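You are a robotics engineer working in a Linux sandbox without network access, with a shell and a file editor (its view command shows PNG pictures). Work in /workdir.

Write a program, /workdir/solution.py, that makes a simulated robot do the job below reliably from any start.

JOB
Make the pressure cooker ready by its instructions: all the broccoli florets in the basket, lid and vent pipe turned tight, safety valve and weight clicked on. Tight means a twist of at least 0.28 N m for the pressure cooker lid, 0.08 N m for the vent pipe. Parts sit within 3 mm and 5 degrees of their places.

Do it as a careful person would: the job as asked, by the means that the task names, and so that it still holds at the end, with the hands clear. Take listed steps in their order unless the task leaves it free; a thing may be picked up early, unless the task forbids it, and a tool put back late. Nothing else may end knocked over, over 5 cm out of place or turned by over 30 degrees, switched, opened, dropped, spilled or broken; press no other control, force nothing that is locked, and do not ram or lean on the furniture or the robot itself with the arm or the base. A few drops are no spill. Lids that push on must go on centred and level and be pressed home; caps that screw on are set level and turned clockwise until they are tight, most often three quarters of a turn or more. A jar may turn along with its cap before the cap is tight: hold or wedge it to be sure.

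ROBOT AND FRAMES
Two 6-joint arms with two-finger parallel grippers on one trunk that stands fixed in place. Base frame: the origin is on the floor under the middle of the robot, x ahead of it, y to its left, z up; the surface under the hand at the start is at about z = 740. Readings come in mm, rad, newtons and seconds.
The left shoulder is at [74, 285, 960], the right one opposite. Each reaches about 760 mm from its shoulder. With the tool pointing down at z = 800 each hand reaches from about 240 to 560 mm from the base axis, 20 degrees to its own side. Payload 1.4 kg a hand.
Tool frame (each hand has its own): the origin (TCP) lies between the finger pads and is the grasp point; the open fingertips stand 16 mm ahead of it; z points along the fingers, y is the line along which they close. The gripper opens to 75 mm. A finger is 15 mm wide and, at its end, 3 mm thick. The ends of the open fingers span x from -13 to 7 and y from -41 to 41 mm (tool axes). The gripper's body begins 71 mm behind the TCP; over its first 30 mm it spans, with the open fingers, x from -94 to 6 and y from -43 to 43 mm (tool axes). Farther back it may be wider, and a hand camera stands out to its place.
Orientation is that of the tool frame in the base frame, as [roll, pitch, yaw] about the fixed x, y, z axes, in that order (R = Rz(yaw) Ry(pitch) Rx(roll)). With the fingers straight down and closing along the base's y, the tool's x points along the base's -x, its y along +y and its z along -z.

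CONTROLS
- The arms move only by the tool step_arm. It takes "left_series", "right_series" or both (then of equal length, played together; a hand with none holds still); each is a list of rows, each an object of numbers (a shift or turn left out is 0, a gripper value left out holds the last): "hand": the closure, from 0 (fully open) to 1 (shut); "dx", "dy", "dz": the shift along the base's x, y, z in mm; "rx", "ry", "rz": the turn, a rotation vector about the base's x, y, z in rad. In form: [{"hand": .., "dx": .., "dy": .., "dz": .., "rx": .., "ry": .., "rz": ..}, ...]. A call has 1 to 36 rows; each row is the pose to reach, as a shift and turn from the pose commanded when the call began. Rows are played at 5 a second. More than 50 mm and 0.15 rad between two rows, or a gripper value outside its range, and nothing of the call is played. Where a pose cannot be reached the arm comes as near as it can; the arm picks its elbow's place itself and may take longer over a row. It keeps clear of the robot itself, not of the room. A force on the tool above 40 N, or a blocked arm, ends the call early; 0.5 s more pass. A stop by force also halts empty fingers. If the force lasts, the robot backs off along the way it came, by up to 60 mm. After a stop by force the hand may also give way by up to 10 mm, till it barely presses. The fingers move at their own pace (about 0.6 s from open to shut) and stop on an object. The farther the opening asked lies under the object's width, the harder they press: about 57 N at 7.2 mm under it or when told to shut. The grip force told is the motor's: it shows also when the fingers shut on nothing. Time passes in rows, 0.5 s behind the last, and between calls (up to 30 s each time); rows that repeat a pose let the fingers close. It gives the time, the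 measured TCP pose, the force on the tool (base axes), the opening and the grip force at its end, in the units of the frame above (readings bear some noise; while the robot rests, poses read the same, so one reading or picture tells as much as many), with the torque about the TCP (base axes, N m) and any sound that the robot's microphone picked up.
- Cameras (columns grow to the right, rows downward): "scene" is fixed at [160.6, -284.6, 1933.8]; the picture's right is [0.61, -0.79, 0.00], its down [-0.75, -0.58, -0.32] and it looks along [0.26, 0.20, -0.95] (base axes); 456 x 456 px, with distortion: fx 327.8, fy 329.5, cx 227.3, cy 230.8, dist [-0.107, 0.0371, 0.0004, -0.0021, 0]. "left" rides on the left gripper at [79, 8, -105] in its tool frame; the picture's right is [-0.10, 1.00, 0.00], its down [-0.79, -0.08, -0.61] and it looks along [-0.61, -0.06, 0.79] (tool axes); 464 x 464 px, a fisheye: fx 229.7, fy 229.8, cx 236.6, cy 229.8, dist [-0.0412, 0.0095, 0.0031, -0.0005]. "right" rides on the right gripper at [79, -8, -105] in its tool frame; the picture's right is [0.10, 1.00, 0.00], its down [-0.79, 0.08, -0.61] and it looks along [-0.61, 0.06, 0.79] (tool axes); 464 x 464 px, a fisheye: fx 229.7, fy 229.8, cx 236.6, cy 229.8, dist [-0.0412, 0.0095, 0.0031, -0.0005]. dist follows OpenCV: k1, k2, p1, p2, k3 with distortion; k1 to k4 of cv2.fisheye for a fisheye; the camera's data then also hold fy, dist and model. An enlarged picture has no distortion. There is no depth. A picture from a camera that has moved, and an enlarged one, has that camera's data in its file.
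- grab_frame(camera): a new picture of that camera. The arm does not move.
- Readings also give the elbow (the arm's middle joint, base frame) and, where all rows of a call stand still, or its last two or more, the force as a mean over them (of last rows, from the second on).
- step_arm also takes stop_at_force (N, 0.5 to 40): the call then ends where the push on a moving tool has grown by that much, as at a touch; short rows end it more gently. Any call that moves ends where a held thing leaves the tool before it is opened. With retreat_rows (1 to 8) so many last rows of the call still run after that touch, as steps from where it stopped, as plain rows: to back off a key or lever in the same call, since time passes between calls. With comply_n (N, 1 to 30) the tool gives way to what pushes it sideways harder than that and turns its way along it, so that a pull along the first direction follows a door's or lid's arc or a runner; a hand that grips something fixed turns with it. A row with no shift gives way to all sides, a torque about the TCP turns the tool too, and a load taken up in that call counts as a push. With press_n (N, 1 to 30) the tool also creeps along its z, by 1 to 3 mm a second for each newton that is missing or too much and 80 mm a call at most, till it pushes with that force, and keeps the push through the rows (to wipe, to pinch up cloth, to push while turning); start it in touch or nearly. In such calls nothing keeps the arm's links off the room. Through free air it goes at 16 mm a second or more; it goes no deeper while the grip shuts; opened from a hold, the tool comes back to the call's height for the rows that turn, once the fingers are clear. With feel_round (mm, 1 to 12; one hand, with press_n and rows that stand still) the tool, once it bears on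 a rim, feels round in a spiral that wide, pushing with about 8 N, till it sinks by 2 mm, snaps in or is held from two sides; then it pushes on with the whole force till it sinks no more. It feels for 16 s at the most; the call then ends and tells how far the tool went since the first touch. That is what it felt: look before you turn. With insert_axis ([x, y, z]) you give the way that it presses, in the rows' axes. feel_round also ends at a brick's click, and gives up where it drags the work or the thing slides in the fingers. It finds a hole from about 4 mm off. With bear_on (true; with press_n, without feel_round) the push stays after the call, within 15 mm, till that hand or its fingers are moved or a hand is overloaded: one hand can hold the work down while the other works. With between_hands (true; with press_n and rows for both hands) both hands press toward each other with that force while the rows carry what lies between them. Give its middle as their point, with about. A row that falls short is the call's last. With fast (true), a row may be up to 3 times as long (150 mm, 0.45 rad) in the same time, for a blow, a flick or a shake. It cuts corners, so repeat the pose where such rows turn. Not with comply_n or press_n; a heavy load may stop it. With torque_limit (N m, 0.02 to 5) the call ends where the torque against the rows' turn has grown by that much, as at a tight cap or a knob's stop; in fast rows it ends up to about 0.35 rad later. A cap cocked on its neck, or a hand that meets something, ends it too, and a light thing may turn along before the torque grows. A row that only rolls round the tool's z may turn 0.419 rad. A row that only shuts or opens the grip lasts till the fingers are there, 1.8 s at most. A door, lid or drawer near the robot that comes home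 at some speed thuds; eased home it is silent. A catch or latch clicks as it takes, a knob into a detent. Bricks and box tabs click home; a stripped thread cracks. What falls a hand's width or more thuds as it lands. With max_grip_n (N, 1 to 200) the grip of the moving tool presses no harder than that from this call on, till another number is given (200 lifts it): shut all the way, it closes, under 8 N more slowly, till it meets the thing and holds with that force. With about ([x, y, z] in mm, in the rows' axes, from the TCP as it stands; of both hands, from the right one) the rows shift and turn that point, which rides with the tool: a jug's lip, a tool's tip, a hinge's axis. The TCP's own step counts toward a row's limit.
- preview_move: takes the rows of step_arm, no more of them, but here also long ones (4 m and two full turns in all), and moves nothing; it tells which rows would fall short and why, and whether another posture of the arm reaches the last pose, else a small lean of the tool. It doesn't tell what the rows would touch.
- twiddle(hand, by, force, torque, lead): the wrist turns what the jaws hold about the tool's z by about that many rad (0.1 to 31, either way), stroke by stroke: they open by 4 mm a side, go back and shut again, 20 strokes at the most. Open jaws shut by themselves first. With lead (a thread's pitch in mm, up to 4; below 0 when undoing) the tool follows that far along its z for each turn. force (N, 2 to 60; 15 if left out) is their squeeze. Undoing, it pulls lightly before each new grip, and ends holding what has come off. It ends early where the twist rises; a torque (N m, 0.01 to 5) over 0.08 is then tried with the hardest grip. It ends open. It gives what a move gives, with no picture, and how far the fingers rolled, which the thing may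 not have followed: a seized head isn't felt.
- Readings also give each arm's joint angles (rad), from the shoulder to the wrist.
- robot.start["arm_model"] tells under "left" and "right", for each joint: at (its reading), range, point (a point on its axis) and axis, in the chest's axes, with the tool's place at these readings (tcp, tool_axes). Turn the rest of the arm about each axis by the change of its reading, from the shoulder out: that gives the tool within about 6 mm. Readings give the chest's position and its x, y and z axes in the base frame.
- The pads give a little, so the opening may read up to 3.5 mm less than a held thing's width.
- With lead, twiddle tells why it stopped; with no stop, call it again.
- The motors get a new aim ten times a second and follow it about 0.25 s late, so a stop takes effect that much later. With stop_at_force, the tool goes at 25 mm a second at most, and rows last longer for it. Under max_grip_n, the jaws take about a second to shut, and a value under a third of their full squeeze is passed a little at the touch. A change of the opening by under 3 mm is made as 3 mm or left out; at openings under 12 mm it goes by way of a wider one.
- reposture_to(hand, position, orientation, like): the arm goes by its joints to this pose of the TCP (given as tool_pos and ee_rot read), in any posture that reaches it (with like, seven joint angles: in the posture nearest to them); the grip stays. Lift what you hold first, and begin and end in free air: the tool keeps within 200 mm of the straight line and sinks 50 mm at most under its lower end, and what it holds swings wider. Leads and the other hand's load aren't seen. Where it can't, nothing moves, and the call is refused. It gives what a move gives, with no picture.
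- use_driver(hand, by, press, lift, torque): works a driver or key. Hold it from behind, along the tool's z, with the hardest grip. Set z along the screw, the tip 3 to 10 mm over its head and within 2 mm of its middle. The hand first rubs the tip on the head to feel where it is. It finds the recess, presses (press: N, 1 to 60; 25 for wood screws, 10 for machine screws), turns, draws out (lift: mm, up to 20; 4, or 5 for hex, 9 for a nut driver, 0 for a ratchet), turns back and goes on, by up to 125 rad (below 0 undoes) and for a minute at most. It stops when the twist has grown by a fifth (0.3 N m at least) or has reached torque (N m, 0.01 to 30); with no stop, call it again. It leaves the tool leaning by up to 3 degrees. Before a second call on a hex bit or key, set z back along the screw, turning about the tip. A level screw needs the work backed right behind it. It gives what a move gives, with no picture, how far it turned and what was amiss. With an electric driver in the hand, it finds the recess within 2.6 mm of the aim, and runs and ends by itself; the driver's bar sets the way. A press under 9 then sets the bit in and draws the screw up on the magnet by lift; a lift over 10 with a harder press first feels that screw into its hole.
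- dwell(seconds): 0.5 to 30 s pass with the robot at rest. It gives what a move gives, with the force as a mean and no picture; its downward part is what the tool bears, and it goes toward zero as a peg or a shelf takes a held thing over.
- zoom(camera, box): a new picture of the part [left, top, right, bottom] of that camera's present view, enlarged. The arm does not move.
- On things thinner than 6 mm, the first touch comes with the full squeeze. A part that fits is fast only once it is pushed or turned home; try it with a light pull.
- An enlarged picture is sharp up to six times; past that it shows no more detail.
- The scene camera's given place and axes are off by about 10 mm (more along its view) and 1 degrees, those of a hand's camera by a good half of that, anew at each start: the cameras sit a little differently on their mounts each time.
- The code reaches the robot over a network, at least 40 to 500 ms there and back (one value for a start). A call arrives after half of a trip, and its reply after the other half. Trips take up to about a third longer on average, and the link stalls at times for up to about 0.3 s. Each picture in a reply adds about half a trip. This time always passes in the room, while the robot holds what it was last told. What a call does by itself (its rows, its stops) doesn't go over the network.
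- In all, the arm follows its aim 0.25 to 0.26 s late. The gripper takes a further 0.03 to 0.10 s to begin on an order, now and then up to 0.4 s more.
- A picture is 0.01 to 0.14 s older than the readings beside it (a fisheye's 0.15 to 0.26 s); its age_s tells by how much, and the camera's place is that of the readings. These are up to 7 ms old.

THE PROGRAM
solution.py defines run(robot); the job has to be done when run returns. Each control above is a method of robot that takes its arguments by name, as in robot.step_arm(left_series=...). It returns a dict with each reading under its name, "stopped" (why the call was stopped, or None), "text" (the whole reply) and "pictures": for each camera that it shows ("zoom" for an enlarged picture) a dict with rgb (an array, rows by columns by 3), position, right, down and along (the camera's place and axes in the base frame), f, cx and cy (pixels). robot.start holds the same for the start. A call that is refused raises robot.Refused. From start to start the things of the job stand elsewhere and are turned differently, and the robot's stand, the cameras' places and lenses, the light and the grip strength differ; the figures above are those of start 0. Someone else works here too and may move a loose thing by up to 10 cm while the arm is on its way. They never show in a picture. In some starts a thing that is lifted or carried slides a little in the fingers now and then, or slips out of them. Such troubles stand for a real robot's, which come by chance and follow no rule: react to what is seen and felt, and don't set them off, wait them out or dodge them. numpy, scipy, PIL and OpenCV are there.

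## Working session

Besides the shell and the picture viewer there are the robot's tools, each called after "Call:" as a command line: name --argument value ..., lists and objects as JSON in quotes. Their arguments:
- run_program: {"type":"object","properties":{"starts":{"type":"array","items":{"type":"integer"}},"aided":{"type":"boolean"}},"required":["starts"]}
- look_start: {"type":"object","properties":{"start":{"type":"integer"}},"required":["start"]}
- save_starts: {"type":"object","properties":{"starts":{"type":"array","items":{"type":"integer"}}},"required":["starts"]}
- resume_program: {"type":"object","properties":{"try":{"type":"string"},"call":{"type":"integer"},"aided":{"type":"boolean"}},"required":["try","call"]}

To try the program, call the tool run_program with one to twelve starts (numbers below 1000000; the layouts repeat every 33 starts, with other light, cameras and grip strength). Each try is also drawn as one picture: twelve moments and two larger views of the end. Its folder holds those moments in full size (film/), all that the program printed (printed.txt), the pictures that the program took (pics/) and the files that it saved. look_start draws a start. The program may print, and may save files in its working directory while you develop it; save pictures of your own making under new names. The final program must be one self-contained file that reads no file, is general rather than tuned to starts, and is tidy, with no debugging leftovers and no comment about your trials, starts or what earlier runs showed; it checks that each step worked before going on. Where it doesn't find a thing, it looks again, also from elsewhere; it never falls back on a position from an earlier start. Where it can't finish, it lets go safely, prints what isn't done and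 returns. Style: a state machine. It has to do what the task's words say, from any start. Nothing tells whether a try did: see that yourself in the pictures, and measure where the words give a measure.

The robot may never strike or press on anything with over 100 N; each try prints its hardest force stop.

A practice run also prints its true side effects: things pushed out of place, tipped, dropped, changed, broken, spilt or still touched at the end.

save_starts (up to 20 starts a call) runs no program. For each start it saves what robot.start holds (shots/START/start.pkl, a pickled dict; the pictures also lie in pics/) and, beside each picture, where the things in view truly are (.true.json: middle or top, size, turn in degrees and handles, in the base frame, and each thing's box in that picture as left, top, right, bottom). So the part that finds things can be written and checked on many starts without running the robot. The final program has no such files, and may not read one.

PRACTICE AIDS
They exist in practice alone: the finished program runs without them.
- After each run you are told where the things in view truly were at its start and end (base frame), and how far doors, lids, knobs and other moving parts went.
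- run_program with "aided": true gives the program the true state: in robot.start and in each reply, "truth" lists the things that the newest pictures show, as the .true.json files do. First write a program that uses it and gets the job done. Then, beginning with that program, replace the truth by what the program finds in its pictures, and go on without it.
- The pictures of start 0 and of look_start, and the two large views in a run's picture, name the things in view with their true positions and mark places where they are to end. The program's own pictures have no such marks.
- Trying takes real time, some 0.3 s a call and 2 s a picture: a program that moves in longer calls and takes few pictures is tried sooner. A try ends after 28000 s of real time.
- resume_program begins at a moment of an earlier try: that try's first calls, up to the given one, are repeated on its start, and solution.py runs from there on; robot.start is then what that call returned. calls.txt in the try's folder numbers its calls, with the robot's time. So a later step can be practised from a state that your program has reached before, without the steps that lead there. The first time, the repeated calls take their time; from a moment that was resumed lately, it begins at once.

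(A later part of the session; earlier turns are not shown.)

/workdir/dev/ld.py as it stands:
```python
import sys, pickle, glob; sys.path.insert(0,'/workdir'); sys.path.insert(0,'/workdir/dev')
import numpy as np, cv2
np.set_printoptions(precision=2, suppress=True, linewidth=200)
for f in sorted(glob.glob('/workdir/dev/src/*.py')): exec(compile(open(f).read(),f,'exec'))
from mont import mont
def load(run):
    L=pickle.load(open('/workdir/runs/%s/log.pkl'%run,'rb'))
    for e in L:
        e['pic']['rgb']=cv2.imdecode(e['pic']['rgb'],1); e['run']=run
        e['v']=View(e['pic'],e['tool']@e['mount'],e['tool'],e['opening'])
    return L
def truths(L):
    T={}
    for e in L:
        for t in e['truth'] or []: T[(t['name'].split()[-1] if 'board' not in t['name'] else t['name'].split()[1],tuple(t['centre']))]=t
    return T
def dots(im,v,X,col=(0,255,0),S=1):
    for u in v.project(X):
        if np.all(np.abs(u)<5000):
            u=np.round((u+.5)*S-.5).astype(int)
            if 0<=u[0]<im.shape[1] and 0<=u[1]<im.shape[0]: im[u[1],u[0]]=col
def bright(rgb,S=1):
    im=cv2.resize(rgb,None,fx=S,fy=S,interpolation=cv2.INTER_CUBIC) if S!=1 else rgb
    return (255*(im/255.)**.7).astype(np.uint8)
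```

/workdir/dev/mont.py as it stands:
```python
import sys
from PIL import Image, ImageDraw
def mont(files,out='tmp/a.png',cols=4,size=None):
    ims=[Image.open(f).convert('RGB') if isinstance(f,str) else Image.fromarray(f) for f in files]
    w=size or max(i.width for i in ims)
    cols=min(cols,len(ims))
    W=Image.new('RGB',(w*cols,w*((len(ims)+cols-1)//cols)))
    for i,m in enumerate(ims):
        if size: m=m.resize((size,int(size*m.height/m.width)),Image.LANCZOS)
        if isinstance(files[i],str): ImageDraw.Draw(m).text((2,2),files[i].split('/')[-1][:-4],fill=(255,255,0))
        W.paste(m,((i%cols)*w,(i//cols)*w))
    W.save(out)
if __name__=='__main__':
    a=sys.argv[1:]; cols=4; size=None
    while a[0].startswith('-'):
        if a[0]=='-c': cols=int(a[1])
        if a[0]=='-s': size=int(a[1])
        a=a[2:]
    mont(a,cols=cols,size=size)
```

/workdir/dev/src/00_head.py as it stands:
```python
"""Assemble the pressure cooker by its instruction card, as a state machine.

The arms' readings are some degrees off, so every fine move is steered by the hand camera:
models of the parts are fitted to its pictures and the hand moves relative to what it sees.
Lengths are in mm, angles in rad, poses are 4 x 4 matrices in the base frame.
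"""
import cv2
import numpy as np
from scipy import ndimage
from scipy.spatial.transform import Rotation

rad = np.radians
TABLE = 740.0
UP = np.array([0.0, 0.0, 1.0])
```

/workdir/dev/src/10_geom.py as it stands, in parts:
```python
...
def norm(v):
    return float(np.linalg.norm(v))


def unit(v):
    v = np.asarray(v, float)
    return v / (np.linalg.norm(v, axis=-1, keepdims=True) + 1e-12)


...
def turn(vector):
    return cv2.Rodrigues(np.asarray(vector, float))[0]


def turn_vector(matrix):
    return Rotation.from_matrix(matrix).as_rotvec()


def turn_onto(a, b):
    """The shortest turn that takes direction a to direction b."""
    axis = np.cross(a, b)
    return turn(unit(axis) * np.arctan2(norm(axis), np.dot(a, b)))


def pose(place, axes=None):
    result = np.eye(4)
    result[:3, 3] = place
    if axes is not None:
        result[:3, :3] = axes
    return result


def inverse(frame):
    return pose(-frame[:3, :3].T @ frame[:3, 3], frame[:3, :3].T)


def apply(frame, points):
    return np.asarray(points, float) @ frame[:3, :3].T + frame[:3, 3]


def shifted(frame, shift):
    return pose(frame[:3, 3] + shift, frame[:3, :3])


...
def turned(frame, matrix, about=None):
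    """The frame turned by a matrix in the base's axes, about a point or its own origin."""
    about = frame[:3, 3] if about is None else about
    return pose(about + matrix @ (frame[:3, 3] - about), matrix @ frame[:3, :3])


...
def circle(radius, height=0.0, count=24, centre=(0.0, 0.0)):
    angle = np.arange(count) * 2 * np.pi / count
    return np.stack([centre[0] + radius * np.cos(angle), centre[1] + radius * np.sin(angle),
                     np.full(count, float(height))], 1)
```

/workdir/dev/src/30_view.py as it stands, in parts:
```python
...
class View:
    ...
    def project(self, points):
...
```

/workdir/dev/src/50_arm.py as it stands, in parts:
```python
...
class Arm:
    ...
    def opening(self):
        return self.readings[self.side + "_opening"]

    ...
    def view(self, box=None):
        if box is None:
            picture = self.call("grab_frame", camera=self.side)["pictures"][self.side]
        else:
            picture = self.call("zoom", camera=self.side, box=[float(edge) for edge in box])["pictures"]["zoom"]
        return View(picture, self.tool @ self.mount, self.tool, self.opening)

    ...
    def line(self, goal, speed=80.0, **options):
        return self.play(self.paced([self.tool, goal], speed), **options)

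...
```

View /workdir/tmp/a.png

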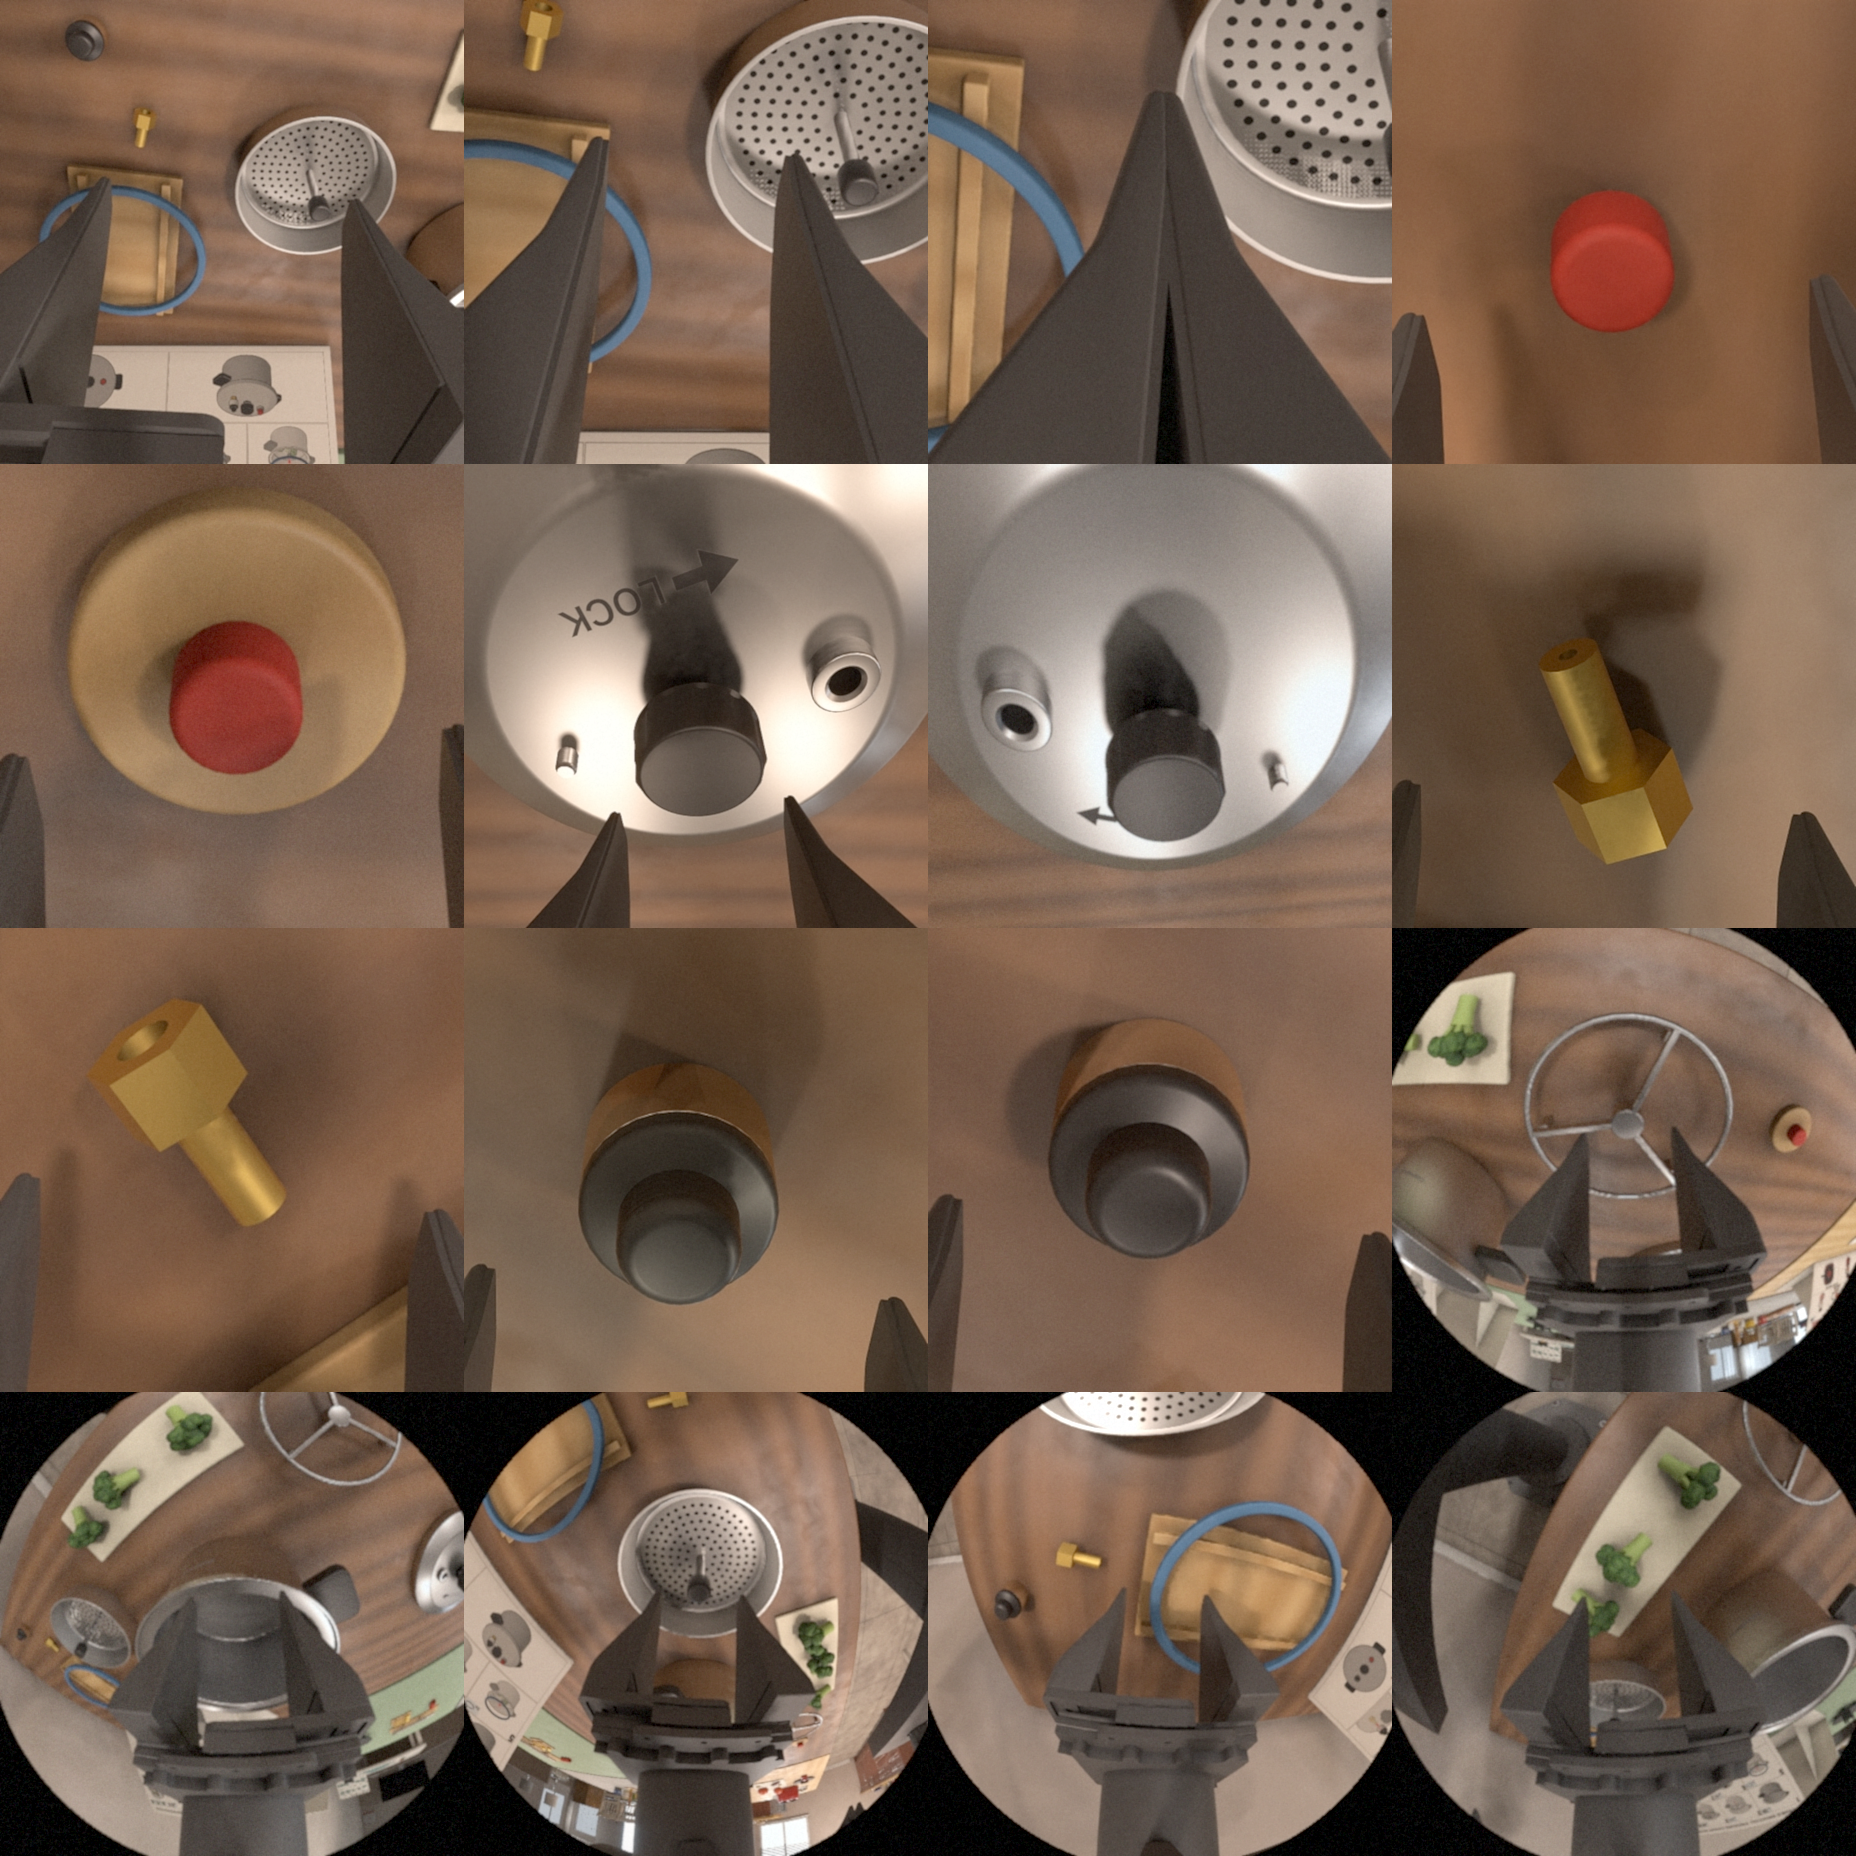

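```bash
cd /workdir; cat >> dev/src/30_view.py <<'EOF'

    def sample(self, image, pixels):
        pixels = np.asarray(pixels, np.float32)
        flat = pixels.reshape(-1, pixels.shape[-2], 2)
        values = cv2.remap(image, flat[..., 0], flat[..., 1], cv2.INTER_LINEAR, borderMode=cv2.BORDER_REPLICATE)
        return values.reshape(pixels.shape[:-1] + image.shape[2:])

    def logs(self, blur):
        return np.log(cv2.GaussianBlur(self.rgb.astype(np.float32), (0, 0), blur) + 8)

    @functools.cached_property
    def clear(self):
        """1 where the picture shows the room, 0 on the hand itself and outside the lens's circle."""
        mask = np.ones((self.size, self.size), np.uint8)
        for block in hand_blocks(self.opening):
            corners = apply(self.tool, block)
            points = corners[:, None] + np.linspace(0, 1, 5)[:, None, None, None] * (corners - corners[:, None])
            pixels = np.clip(self.project(points.reshape(-1, 3)), -20000, 20000)
            cv2.fillConvexPoly(mask, cv2.convexHull(np.round(pixels).astype(np.int32)), 0)
        if self.fisheye is not None:
            rows, columns = np.indices(mask.shape)
            mask[np.hypot(columns - self.centre[0], rows - self.centre[1]) > 1.03 * self.focal[0]] = 0
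        return cv2.erode(mask, np.ones((5, 5), np.uint8), borderType=cv2.BORDER_CONSTANT, borderValue=0)

    def shows(self, pixels):
        columns, rows = np.moveaxis(np.clip(np.round(pixels), 0, self.size - 1).astype(int), -1, 0)
        return self.clear[rows, columns] > 0
EOF
sed -i 's/^import cv2$/import functools\n\nimport cv2/' dev/src/00_head.py
cat > tmp/t.py <<'EOF'
import sys; sys.path.insert(0,'dev')
from ld import *
from scipy.optimize import least_squares
ims=[]
for run in ('007_start0','007_start8','007_start11'):
  L=load(run)
  for s in ('left','right'):
    E=[e for e in L if e['side']==s and abs(e['opening']-50)<1 and e['v'].fisheye is not None]
    m=np.mean([e['v'].rgb for e in E],0).astype(np.uint8)
    if run=='007_start8':
        im=bright(m[150:400,90:390],3)
        for k in range(100,390,20): cv2.putText(im,str(k),((k-90)*3,12),0,.4,(255,255,0)); cv2.line(im,((k-90)*3+1,0),((k-90)*3+1,750),(90,160,160),1)
        for k in range(160,400,20): cv2.putText(im,str(k),(0,(k-150)*3),0,.4,(255,255,0)); cv2.line(im,(0,(k-150)*3+1),(900,(k-150)*3+1),(90,160,160),1)
        ims.append(im)
L=load('007_start8'); E={e['tag']:e for e in L if e['side']=='right'}
picks={'tip':[('tips75',-1,(105,178)),('tips75',1,(353,200)),('tips30',-1,(135,139)),('tips30',1,(329,156)),('tips0',-1,(229,92)),('tips0',1,(241,92))],
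 'kink':[('tips75',1,(377,224)),('tips30',-1,(83,236)),('tips30',1,(372,247)),('tips0',-1,(170,242)),('tips0',1,(300,246))]}
for n,P in picks.items():
    f=lambda x: np.concatenate([E[t]['v'].project(apply(E[t]['tool'],[x[0],x[3]+sg*(x[1]+E[t]['opening']/2),x[2]]))-u for t,sg,u in P])
    r=least_squares(f,[0,0,0,0]); print(n,r.x,r.fun)
cv2.imwrite('tmp/a.png',np.hstack(ims)[...,::-1])
EOF
python3 tmp/t.py
```

```text
tip [ 8.49  0.72 18.36 -0.54] [-0.52 -0.98  3.   -1.09  2.79 -1.24 -1.86 -1.76 -1.56  0.71  0.11  1.9 ]
kink [ 1.4   6.62  1.85 -0.06] [ 6.24 27.63  8.93 -7.97 -3.    3.36 -4.78 -6.59 -1.16  0.17]
```

View /workdir/tmp/a.png

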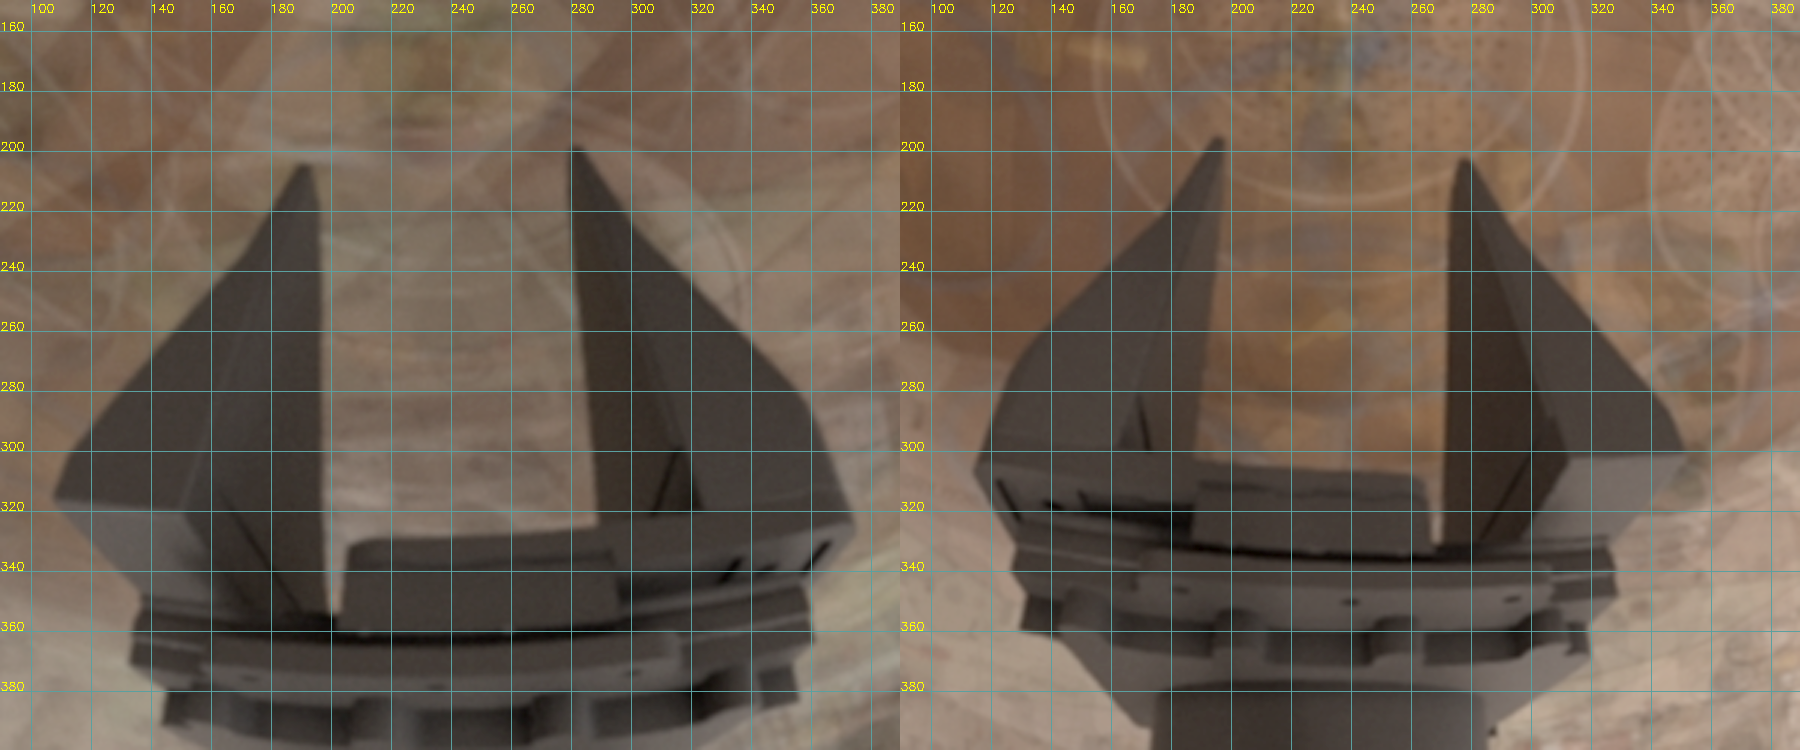

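```bash
cd /workdir; cat > dev/src/35_fit.py <<'EOF'


# ---------------------------------------------------------------- fitting edge models to pictures

# What changes in the logarithms of red, green and blue on leaving a thing across its edge.
ANY = (0.0, 0.0, 0.0)
GREY = (1.0, 0.0, -1.0)
DARK = (0.6, 0.3, 0.0)
BRIGHT = (-0.2, -0.3, -0.5)
BLUE = (0.7, 0.0, -0.7)
RED = (-0.7, 0.7, 0.0)
BRASS = (0.0, -1.0, 1.0)


def edges(points, along, outward, colour, weight=1.0):
    """Rows of point, tangent, outward direction, colour change and weight, in a thing's own frame."""
    rows = np.empty((len(points), 13))
    rows[:, :3], rows[:, 3:6], rows[:, 6:9], rows[:, 9:12], rows[:, 12] = points, along, outward, colour, weight
    return rows


def rim(radius, height, colour, count=60, weight=1.0, centre=(0.0, 0.0)):
    outward = circle(1.0, 0.0, count)
    return edges(circle(radius, height, count, centre), np.cross(UP, outward), outward, colour, weight)


def wire(middles, along, thickness, eye, colour, weight=1.0):
    """Both flanks of a round wire, as seen from the eye."""
    side = unit(np.cross(along, middles - eye))
    return np.vstack([edges(middles + sign * thickness / 2 * side, along, sign * side, colour, weight)
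                      for sign in (-1, 1)])


def hoop(radius, height, thickness, eye, colour, count=60, weight=1.0):
    along = np.cross(UP, circle(1.0, 0.0, count))
    return wire(circle(radius, height, count), along, thickness, eye, colour, weight)


def turned_body(profile, centre=(0.0, 0.0), count=48):
    return np.vstack([circle(radius, height, count, centre) for radius, height in profile])


def as_seen(points, eye, toward_point):
    """The points on a picture plane across the line of sight."""
    local = (points - eye) @ turn_onto(UP, unit(toward_point - eye))
    return (1000 * local[:, :2] / np.maximum(local[:, 2:], 1.0)).astype(np.float32)


def outline(body, eye, colour, count=48, weight=1.0):
    """The outline of a convex body, given by its corners, as seen from the eye."""
    middle = body.mean(0)
    flat = as_seen(body, eye, middle)
    order = cv2.convexHull(flat, returnPoints=False)[:, 0]
    order = np.r_[order, order[0]]
    run = np.r_[0, np.cumsum(np.linalg.norm(np.diff(flat[order], axis=0), axis=1))]
    at = np.interp((np.arange(count) + 0.5) / count * run[-1], run, np.arange(len(order)))
    a, b = body[order[at.astype(int)]], body[order[at.astype(int) + 1]]
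    points = a + (at % 1)[:, None] * (b - a)
    return edges(points, unit(b - a), unit(points - middle), colour, weight)


def not_behind(rows, body, eye, margin=6.0):
    """The rows that a convex body does not cover."""
    middle = body.mean(0)
    hull = cv2.convexHull(as_seen(body, eye, middle))
    depth = [cv2.pointPolygonTest(hull, (float(x), float(y)), True) for x, y in as_seen(rows[:, :3], eye, middle)]
    return rows[np.array(depth) < -margin] if len(rows) else rows


def seen_through(rows, radius, height, eye):
    """The rows that show through a round opening."""
    share = (height - rows[:, 2:3]) / (eye[2] - rows[:, 2:3])
    return rows[np.linalg.norm(rows[:, :2] + share * (eye[:2] - rows[:, :2]), axis=1) < radius]


class Probe:
    """The picture's edges near a model's edges: where they lie across them, and how each shift moves the model."""

    def __init__(self, view, rows, frame, reach, pivot):
        points = apply(frame, rows[:, :3])
        pixels = view.project(points)
        slopes = np.stack([view.project(points + 0.1 * axis) - pixels for axis in np.eye(3)], 2) / 0.1
        along = unit(np.einsum("nij,nj->ni", slopes, rows[:, 3:6] @ frame[:3, :3].T))
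        outward = np.einsum("nij,nj->ni", slopes, rows[:, 6:9] @ frame[:3, :3].T)
        normal = along[:, ::-1] * [1, -1]
        normal *= np.where(np.sum(normal * outward, 1, keepdims=True) < 0, -1, 1)
        push = np.einsum("ni,nij->nj", normal, slopes)
        self.jacobian = np.hstack([push, np.cross(points - pivot, push)])
        self.weight = rows[:, 12] * view.shows(pixels)
        self.total = rows[:, 12].sum()

        offsets = np.arange(-reach - 2, reach + 3)
        across = pixels[:, None] + offsets[:, None] * normal[:, None]
        values = sum(view.sample(view.sharp, across + step * along[:, None]) for step in (-1.5, 0, 1.5)) / 3
        change = values[:, 2:] - values[:, :-2]
        signed = np.einsum("nkc,nc->nk", change, rows[:, 9:12])
        response = np.where(rows[:, 9:12].any(1)[:, None], signed, np.linalg.norm(change, axis=2) * 0.45)
        before, middle, after = response[:, :-2], response[:, 1:-1], response[:, 2:]
        peaks = np.where((middle > before) & (middle >= after) & view.shows(across[:, 2:-2]), middle, 0)
        best = np.argsort(-peaks, 1)[:, :min(6, reach)]
        fine = 0.5 * (before - after) / np.minimum(before - 2 * middle + after, -1e-6)
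        self.place = best - reach + np.clip(np.take_along_axis(fine, best, 1), -0.5, 0.5)
        height = np.maximum(np.take_along_axis(peaks, best, 1) - 0.015, 0)
        self.strength = height / (height + 0.06)

    def match(self, change, width):
        return self.strength * np.exp(-0.5 * ((self.place - (self.jacobian @ change)[:, None]) / width) ** 2)

    def scores(self, changes, width):
        grid = np.arange(-80, 81)
        table = np.max(self.strength[:, None] * np.exp(-0.5 * ((self.place[:, None] - grid[:, None]) / width) ** 2), 2)
        columns = np.clip(np.round(self.jacobian @ changes.T).astype(int) + 80, 0, 160)
        return self.weight @ np.take_along_axis(table, columns, 1) / max(self.weight.sum(), 1e-6)


class Fit:
    """A pose with the mean strength of the edges that bear it out and the share of the model in view."""

    def __init__(self, frame, score, seen):
        self.frame, self.score, self.seen = frame, score, seen
        self.place = frame[:3, 3]


def fit(view, model, guess, leeway, search=0.0, height=0.0):
    """Fit model(eye) from a guess. leeway: how far the guess may be off across, up, in tilt and in yaw.

    search is the width in mm over which other starting points are tried; height is that of the pivot.
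    """
    across, up, tilt, yaw = leeway
    information = 1 / np.array([across, across, up, tilt, tilt, yaw]) ** 2

    def probe(frame, reach):
        rows = model(apply(inverse(frame), view.eye))
        return Probe(view, rows, frame, reach, apply(frame, height * UP))

    def moved(frame, change):
        return shifted(turned(frame, turn(change[3:]), apply(frame, height * UP)), change[:3])

    def offset(frame):
        return np.r_[apply(frame, height * UP) - apply(guess, height * UP),
                     turn_vector(frame[:3, :3] @ guess[:3, :3].T)]

    def refine(frame, widths):
        for width in widths:
            edge, change, off = probe(frame, int(3 * width) + 3), np.zeros(6), offset(frame)
            for _ in range(5):
                match = edge.match(change, width)
                mass = match.sum(1) + 1e-9
                weight = 0.3 * edge.weight * match.max(1) * mass / (mass + 0.1) / width ** 2
                wanted = np.sum(match * edge.place, 1) / mass
                normal = edge.jacobian.T * weight
                change = np.linalg.solve(normal @ edge.jacobian + np.diag(information),
                                         normal @ wanted - information * off)
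            frame = moved(frame, change)
        seen = edge.weight.sum()
        return Fit(frame, edge.weight @ edge.match(change, 1.0).max(1) / max(seen, 1e-6), seen / max(edge.total, 1e-6))

    starts = [guess]
    if search:
        pivot = apply(guess, height * UP)
        sight = turn_onto(UP, unit(pivot - view.eye))
        scale = norm(view.project(pivot + sight[:, 0]) - view.project(pivot))
        reach = int(np.clip(search * scale, 4, 45))
        steps = np.arange(-reach, reach + 1, 1.5) / scale
        depths = np.linspace(-1.5, 1.5, 7) * min(up, across)
        grid = np.stack(np.meshgrid(steps, steps, depths, indexing="ij"), -1)
        changes = np.hstack([grid.reshape(-1, 3) @ sight.T, np.zeros((grid[..., 0].size, 3))])
        scores = probe(guess, reach + 6).scores(changes, 1.6).reshape(grid.shape[:3])
        tops = np.flatnonzero(scores == ndimage.maximum_filter(scores, 3))
        starts += [moved(guess, changes[top]) for top in tops[np.argsort(-scores.flat[tops])[:6]]]
    rough = [refine(start, (3.0, 2.0, 1.3)) for start in starts]
    best = max(rough, key=lambda one: one.score * one.seen ** 0.25 - 0.004 * information @ offset(one.frame) ** 2)
    return refine(best.frame, (1.0, 0.8))
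EOF
cat >> dev/src/30_view.py <<'EOF'

    @functools.cached_property
    def sharp(self):
        return self.logs(0.7 if self.focal[0] < 500 else 1.1)
EOF
cat > dev/fingercal.py <<'EOF'
import sys; sys.path.insert(0,'dev')
from ld import *
import ld
from scipy.optimize import least_squares
ld.hand_blocks=lambda o: []
E=[e for e in load('007_start8') if e['side']=='right' and abs(e['opening']-50)<1 and e['v'].fisheye is not None][0]
V0=[]
for l,r in [((195.3,195.5),(278,202.5)),((179,220.5),(296,230)),((127,272),(345,286)),((165,290),(311,303))]:
    for yo in (None,):
        def f(x): return np.r_[E['v'].project(apply(E['tool'],[x[0],-.5-25-x[1],x[2]]))-l,E['v'].project(apply(E['tool'],[x[0],-.5+25+x[1],x[2]]))-r,(x[0]-8)*.3]
        s=least_squares(f,[0,5,0]); print(s.x,s.fun)
data=[]
for run in ('007_start0','007_start8','007_start11'):
    L=load(run)
    for s in ('left','right'):
        data.append([e for e in L if e['side']==s and e['tag'].startswith('tips')])
# polyline vertices (x,yoff,z): outer: tip inner, tip outer, kink, shoulder ; inner: tip back, mid, heel
V=np.array([[8.3,0,18.4],[8.3,2.2,18.2],[7.5,8,1.],[8,29,-42],[-1,0,14],[-14,0,0],[-45,0,-38]],float)
SEG=[(0,1,4,3.),(1,2,14,1),(2,3,24,1),(0,4,4,1),(4,5,8,1),(5,6,14,1)]
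def rows(V,op):
    out=[]
    for sg in(-1,1):
        P=V*[1,sg,1]+[0,sg*op/2,0]
        for a,b,n,w in SEG:
            if b>=4 and op<10: continue
            t=(np.arange(n)+.5)/n; o=[0,0,1] if b==1 else [0,sg,0] if b<4 else [0,-sg,0]
            out.append(edges(P[a]+t[:,None]*(P[b]-P[a]),unit(P[b]-P[a]),o,(.8,.2,-.3),w))
    return np.vstack(out)
offs=[]
for D in data:
    e=D[0]; F=fit(e['v'],lambda eye:rows(V,e['opening']),e['tool'],(5,5,.008,.008),search=9)
    offs.append(np.r_[(inverse(e['tool'])@F.frame)[:3,3],0,0,0]); print(offs[-1],F.score)
offs=np.array(offs); V00=V.copy()
fr=lambda o: pose(o[:3],turn(o[3:]))
for width in (8,5,4,3,2,2,1.5,1.5):
    T=[]
    for D,o in zip(data,offs):
        for e in D:
            r=rows(V,e['opening']); F=e['tool']@fr(o); pr=Probe(e['v'],r,F,int(3*width)+3,F[:3,3]); m=pr.match(np.zeros(6),width); k=m.argmax(1); i=np.arange(len(k))
            T.append((e,apply(F,r[:,:3]),pr.jacobian[:,:3],pr.place[i,k],np.sqrt(m[i,k]*pr.weight)))
    def f(x):
        W=x[:V.size].reshape(V.shape); O=x[V.size:].reshape(-1,6); res=[]
        for j,(e,X,J,p,w) in enumerate(T):
            Y=apply(e['tool']@fr(O[j//3]),rows(W,e['opening'])[:,:3]); res.append(w*(np.sum(J*(Y-X),1)-p))
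        return np.concatenate(res+[(W-V00).ravel()*.3,(W[[0,4,5,6],1]-W[0,1])*30,O[:,:3].ravel()*.3,O[:,3:].ravel()/.008])
    s=least_squares(f,np.r_[V.ravel(),offs.ravel()],loss='soft_l1',max_nfev=6); V=s.x[:V.size].reshape(V.shape); offs=s.x[V.size:].reshape(-1,6)
print(V); print(np.c_[offs[:,:3],np.degrees(offs[:,3:])]); print(np.median(abs(s.fun)))
ims=[]
for j in (0,3):
    for e in data[j]:
        im=bright(e['v'].rgb); 
        for u in e['v'].project(apply(e['tool']@fr(offs[j]),rows(V,e['opening'])[:,:3])): cv2.circle(im,tuple(int(round(k)) for k in u),1,(0,255,0),-1)
        ims.append(im)
mont(ims,cols=3)
EOF
python3 dev/fingercal.py
```

```text
[ 6.22  1.89 22.48] [ 0.51 -0.06  0.52  0.06 -0.53]
[ 9.03  6.13 -9.74] [-0.24  0.05 -0.24 -0.05  0.31]
[ 11.56  20.24 -50.21] [-0.67  0.07 -0.76 -0.09  1.07]
[ 11.2    2.48 -57.12] [-0.8   2.33 -0.59 -2.47  0.96]
[-4.77 -0.    4.04  0.    0.    0.  ] 0.31779689878998496
[-12.4   -0.11   4.62   0.     0.     0.  ] 0.3973614911150449
[-0.13  1.07 -5.13  0.    0.    0.  ] 0.3226964858203191
[-3.35 -0.32  5.79  0.    0.    0.  ] 0.35528727785356834
[-1.78 -6.97 -6.85  0.    0.    0.  ] 0.2472421732614288
[-3.05 -0.72  1.78  0.    0.    0.  ] 0.35996995651710023
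[[  6.47   0.06  17.87]
 [  8.89   1.54  13.64]
 [  7.34   7.3  -10.52]
 [ -2.53  29.64 -37.64]
 [ -4.64   0.17  17.56]
 [-15.71   0.2    4.79]
 [-39.72   0.34 -30.75]]
[[-2.11 -0.02  1.15  0.34  0.23 -0.29]
 [-9.02 -0.32  3.09 -0.04  0.63 -0.54]
 [ 4.36  1.29 -6.47 -0.15  0.37  1.41]
 [-0.35 -0.37  4.51  0.17  0.44 -0.08]
 [-1.61 -4.82 -2.88  0.61 -2.24  3.86]
 [-0.38 -0.98  1.53 -0.01 -0.47  0.41]]
0.19519015944442936
```

View /workdir/tmp/a.png

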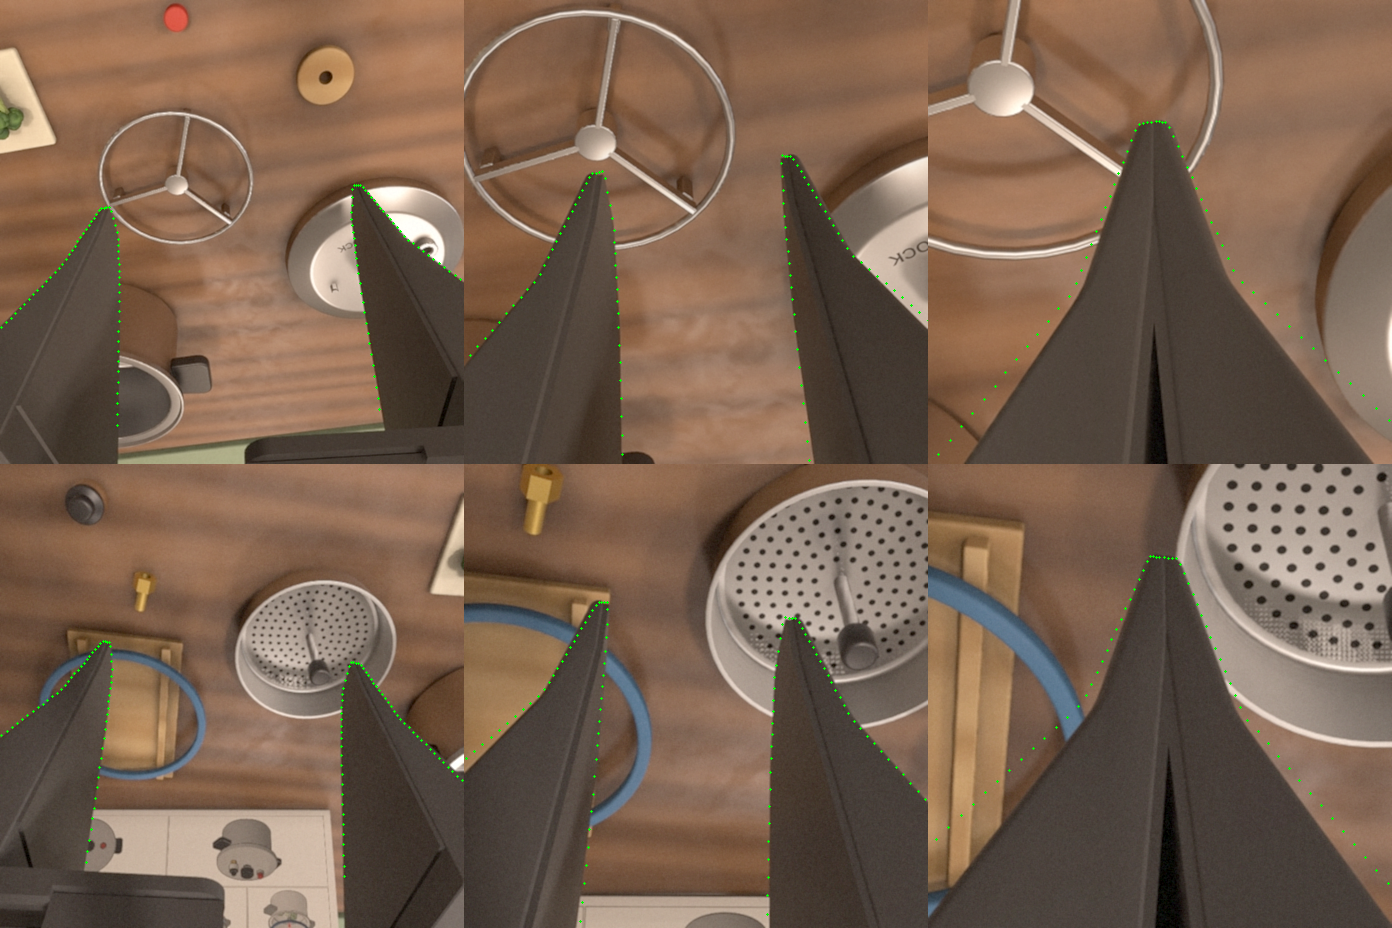

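```bash
cd /workdir; sed -i 's/^V=np.array(.*/V=np.array([[6.5,0,18.4],[6.5,1.8,18.2],[8,6.1,-9.7],[10,20.2,-50],[-4,0,17],[-15,0,4],[-40,0,-31]],float)/' dev/fingercal.py; python3 dev/fingercal.py | tail -20
```

```text
[-1.73  0.11  1.47  0.    0.    0.  ] 0.5999794499772925
[-8.47 -0.37  2.21  0.    0.    0.  ] 0.6122179906032977
[ 4.76  0.76 -6.24  0.    0.    0.  ] 0.4686958751703554
[-0.5  -0.4   4.17  0.    0.    0.  ] 0.5430479019948946
[-11.54  -2.55  12.76   0.     0.     0.  ] 0.6152839695859785
[ 0.35 -1.59 -0.05  0.    0.    0.  ] 0.5399902656509847
[[  6.58   0.07  19.19]
 [  8.13   1.7   16.33]
 [  8.68   6.38 -11.06]
 [  9.48  21.85 -49.41]
 [ -4.64   0.05  18.99]
 [-19.2    0.05   2.26]
 [-43.8    0.1  -26.98]]
[[ -1.82   0.07  -0.7    0.5   -0.19  -0.26]
 [ -8.64  -0.25   1.27   0.09  -0.26  -0.24]
 [  4.57   1.31  -8.33  -0.16   0.37   1.34]
 [  0.17  -0.33   2.15   0.39   0.45   0.02]
 [-12.42  -2.27  13.47  -0.63  -0.1    0.51]
 [ -0.04  -1.25  -0.66  -0.55  -0.03  -0.06]]
0.23745811991769752
```

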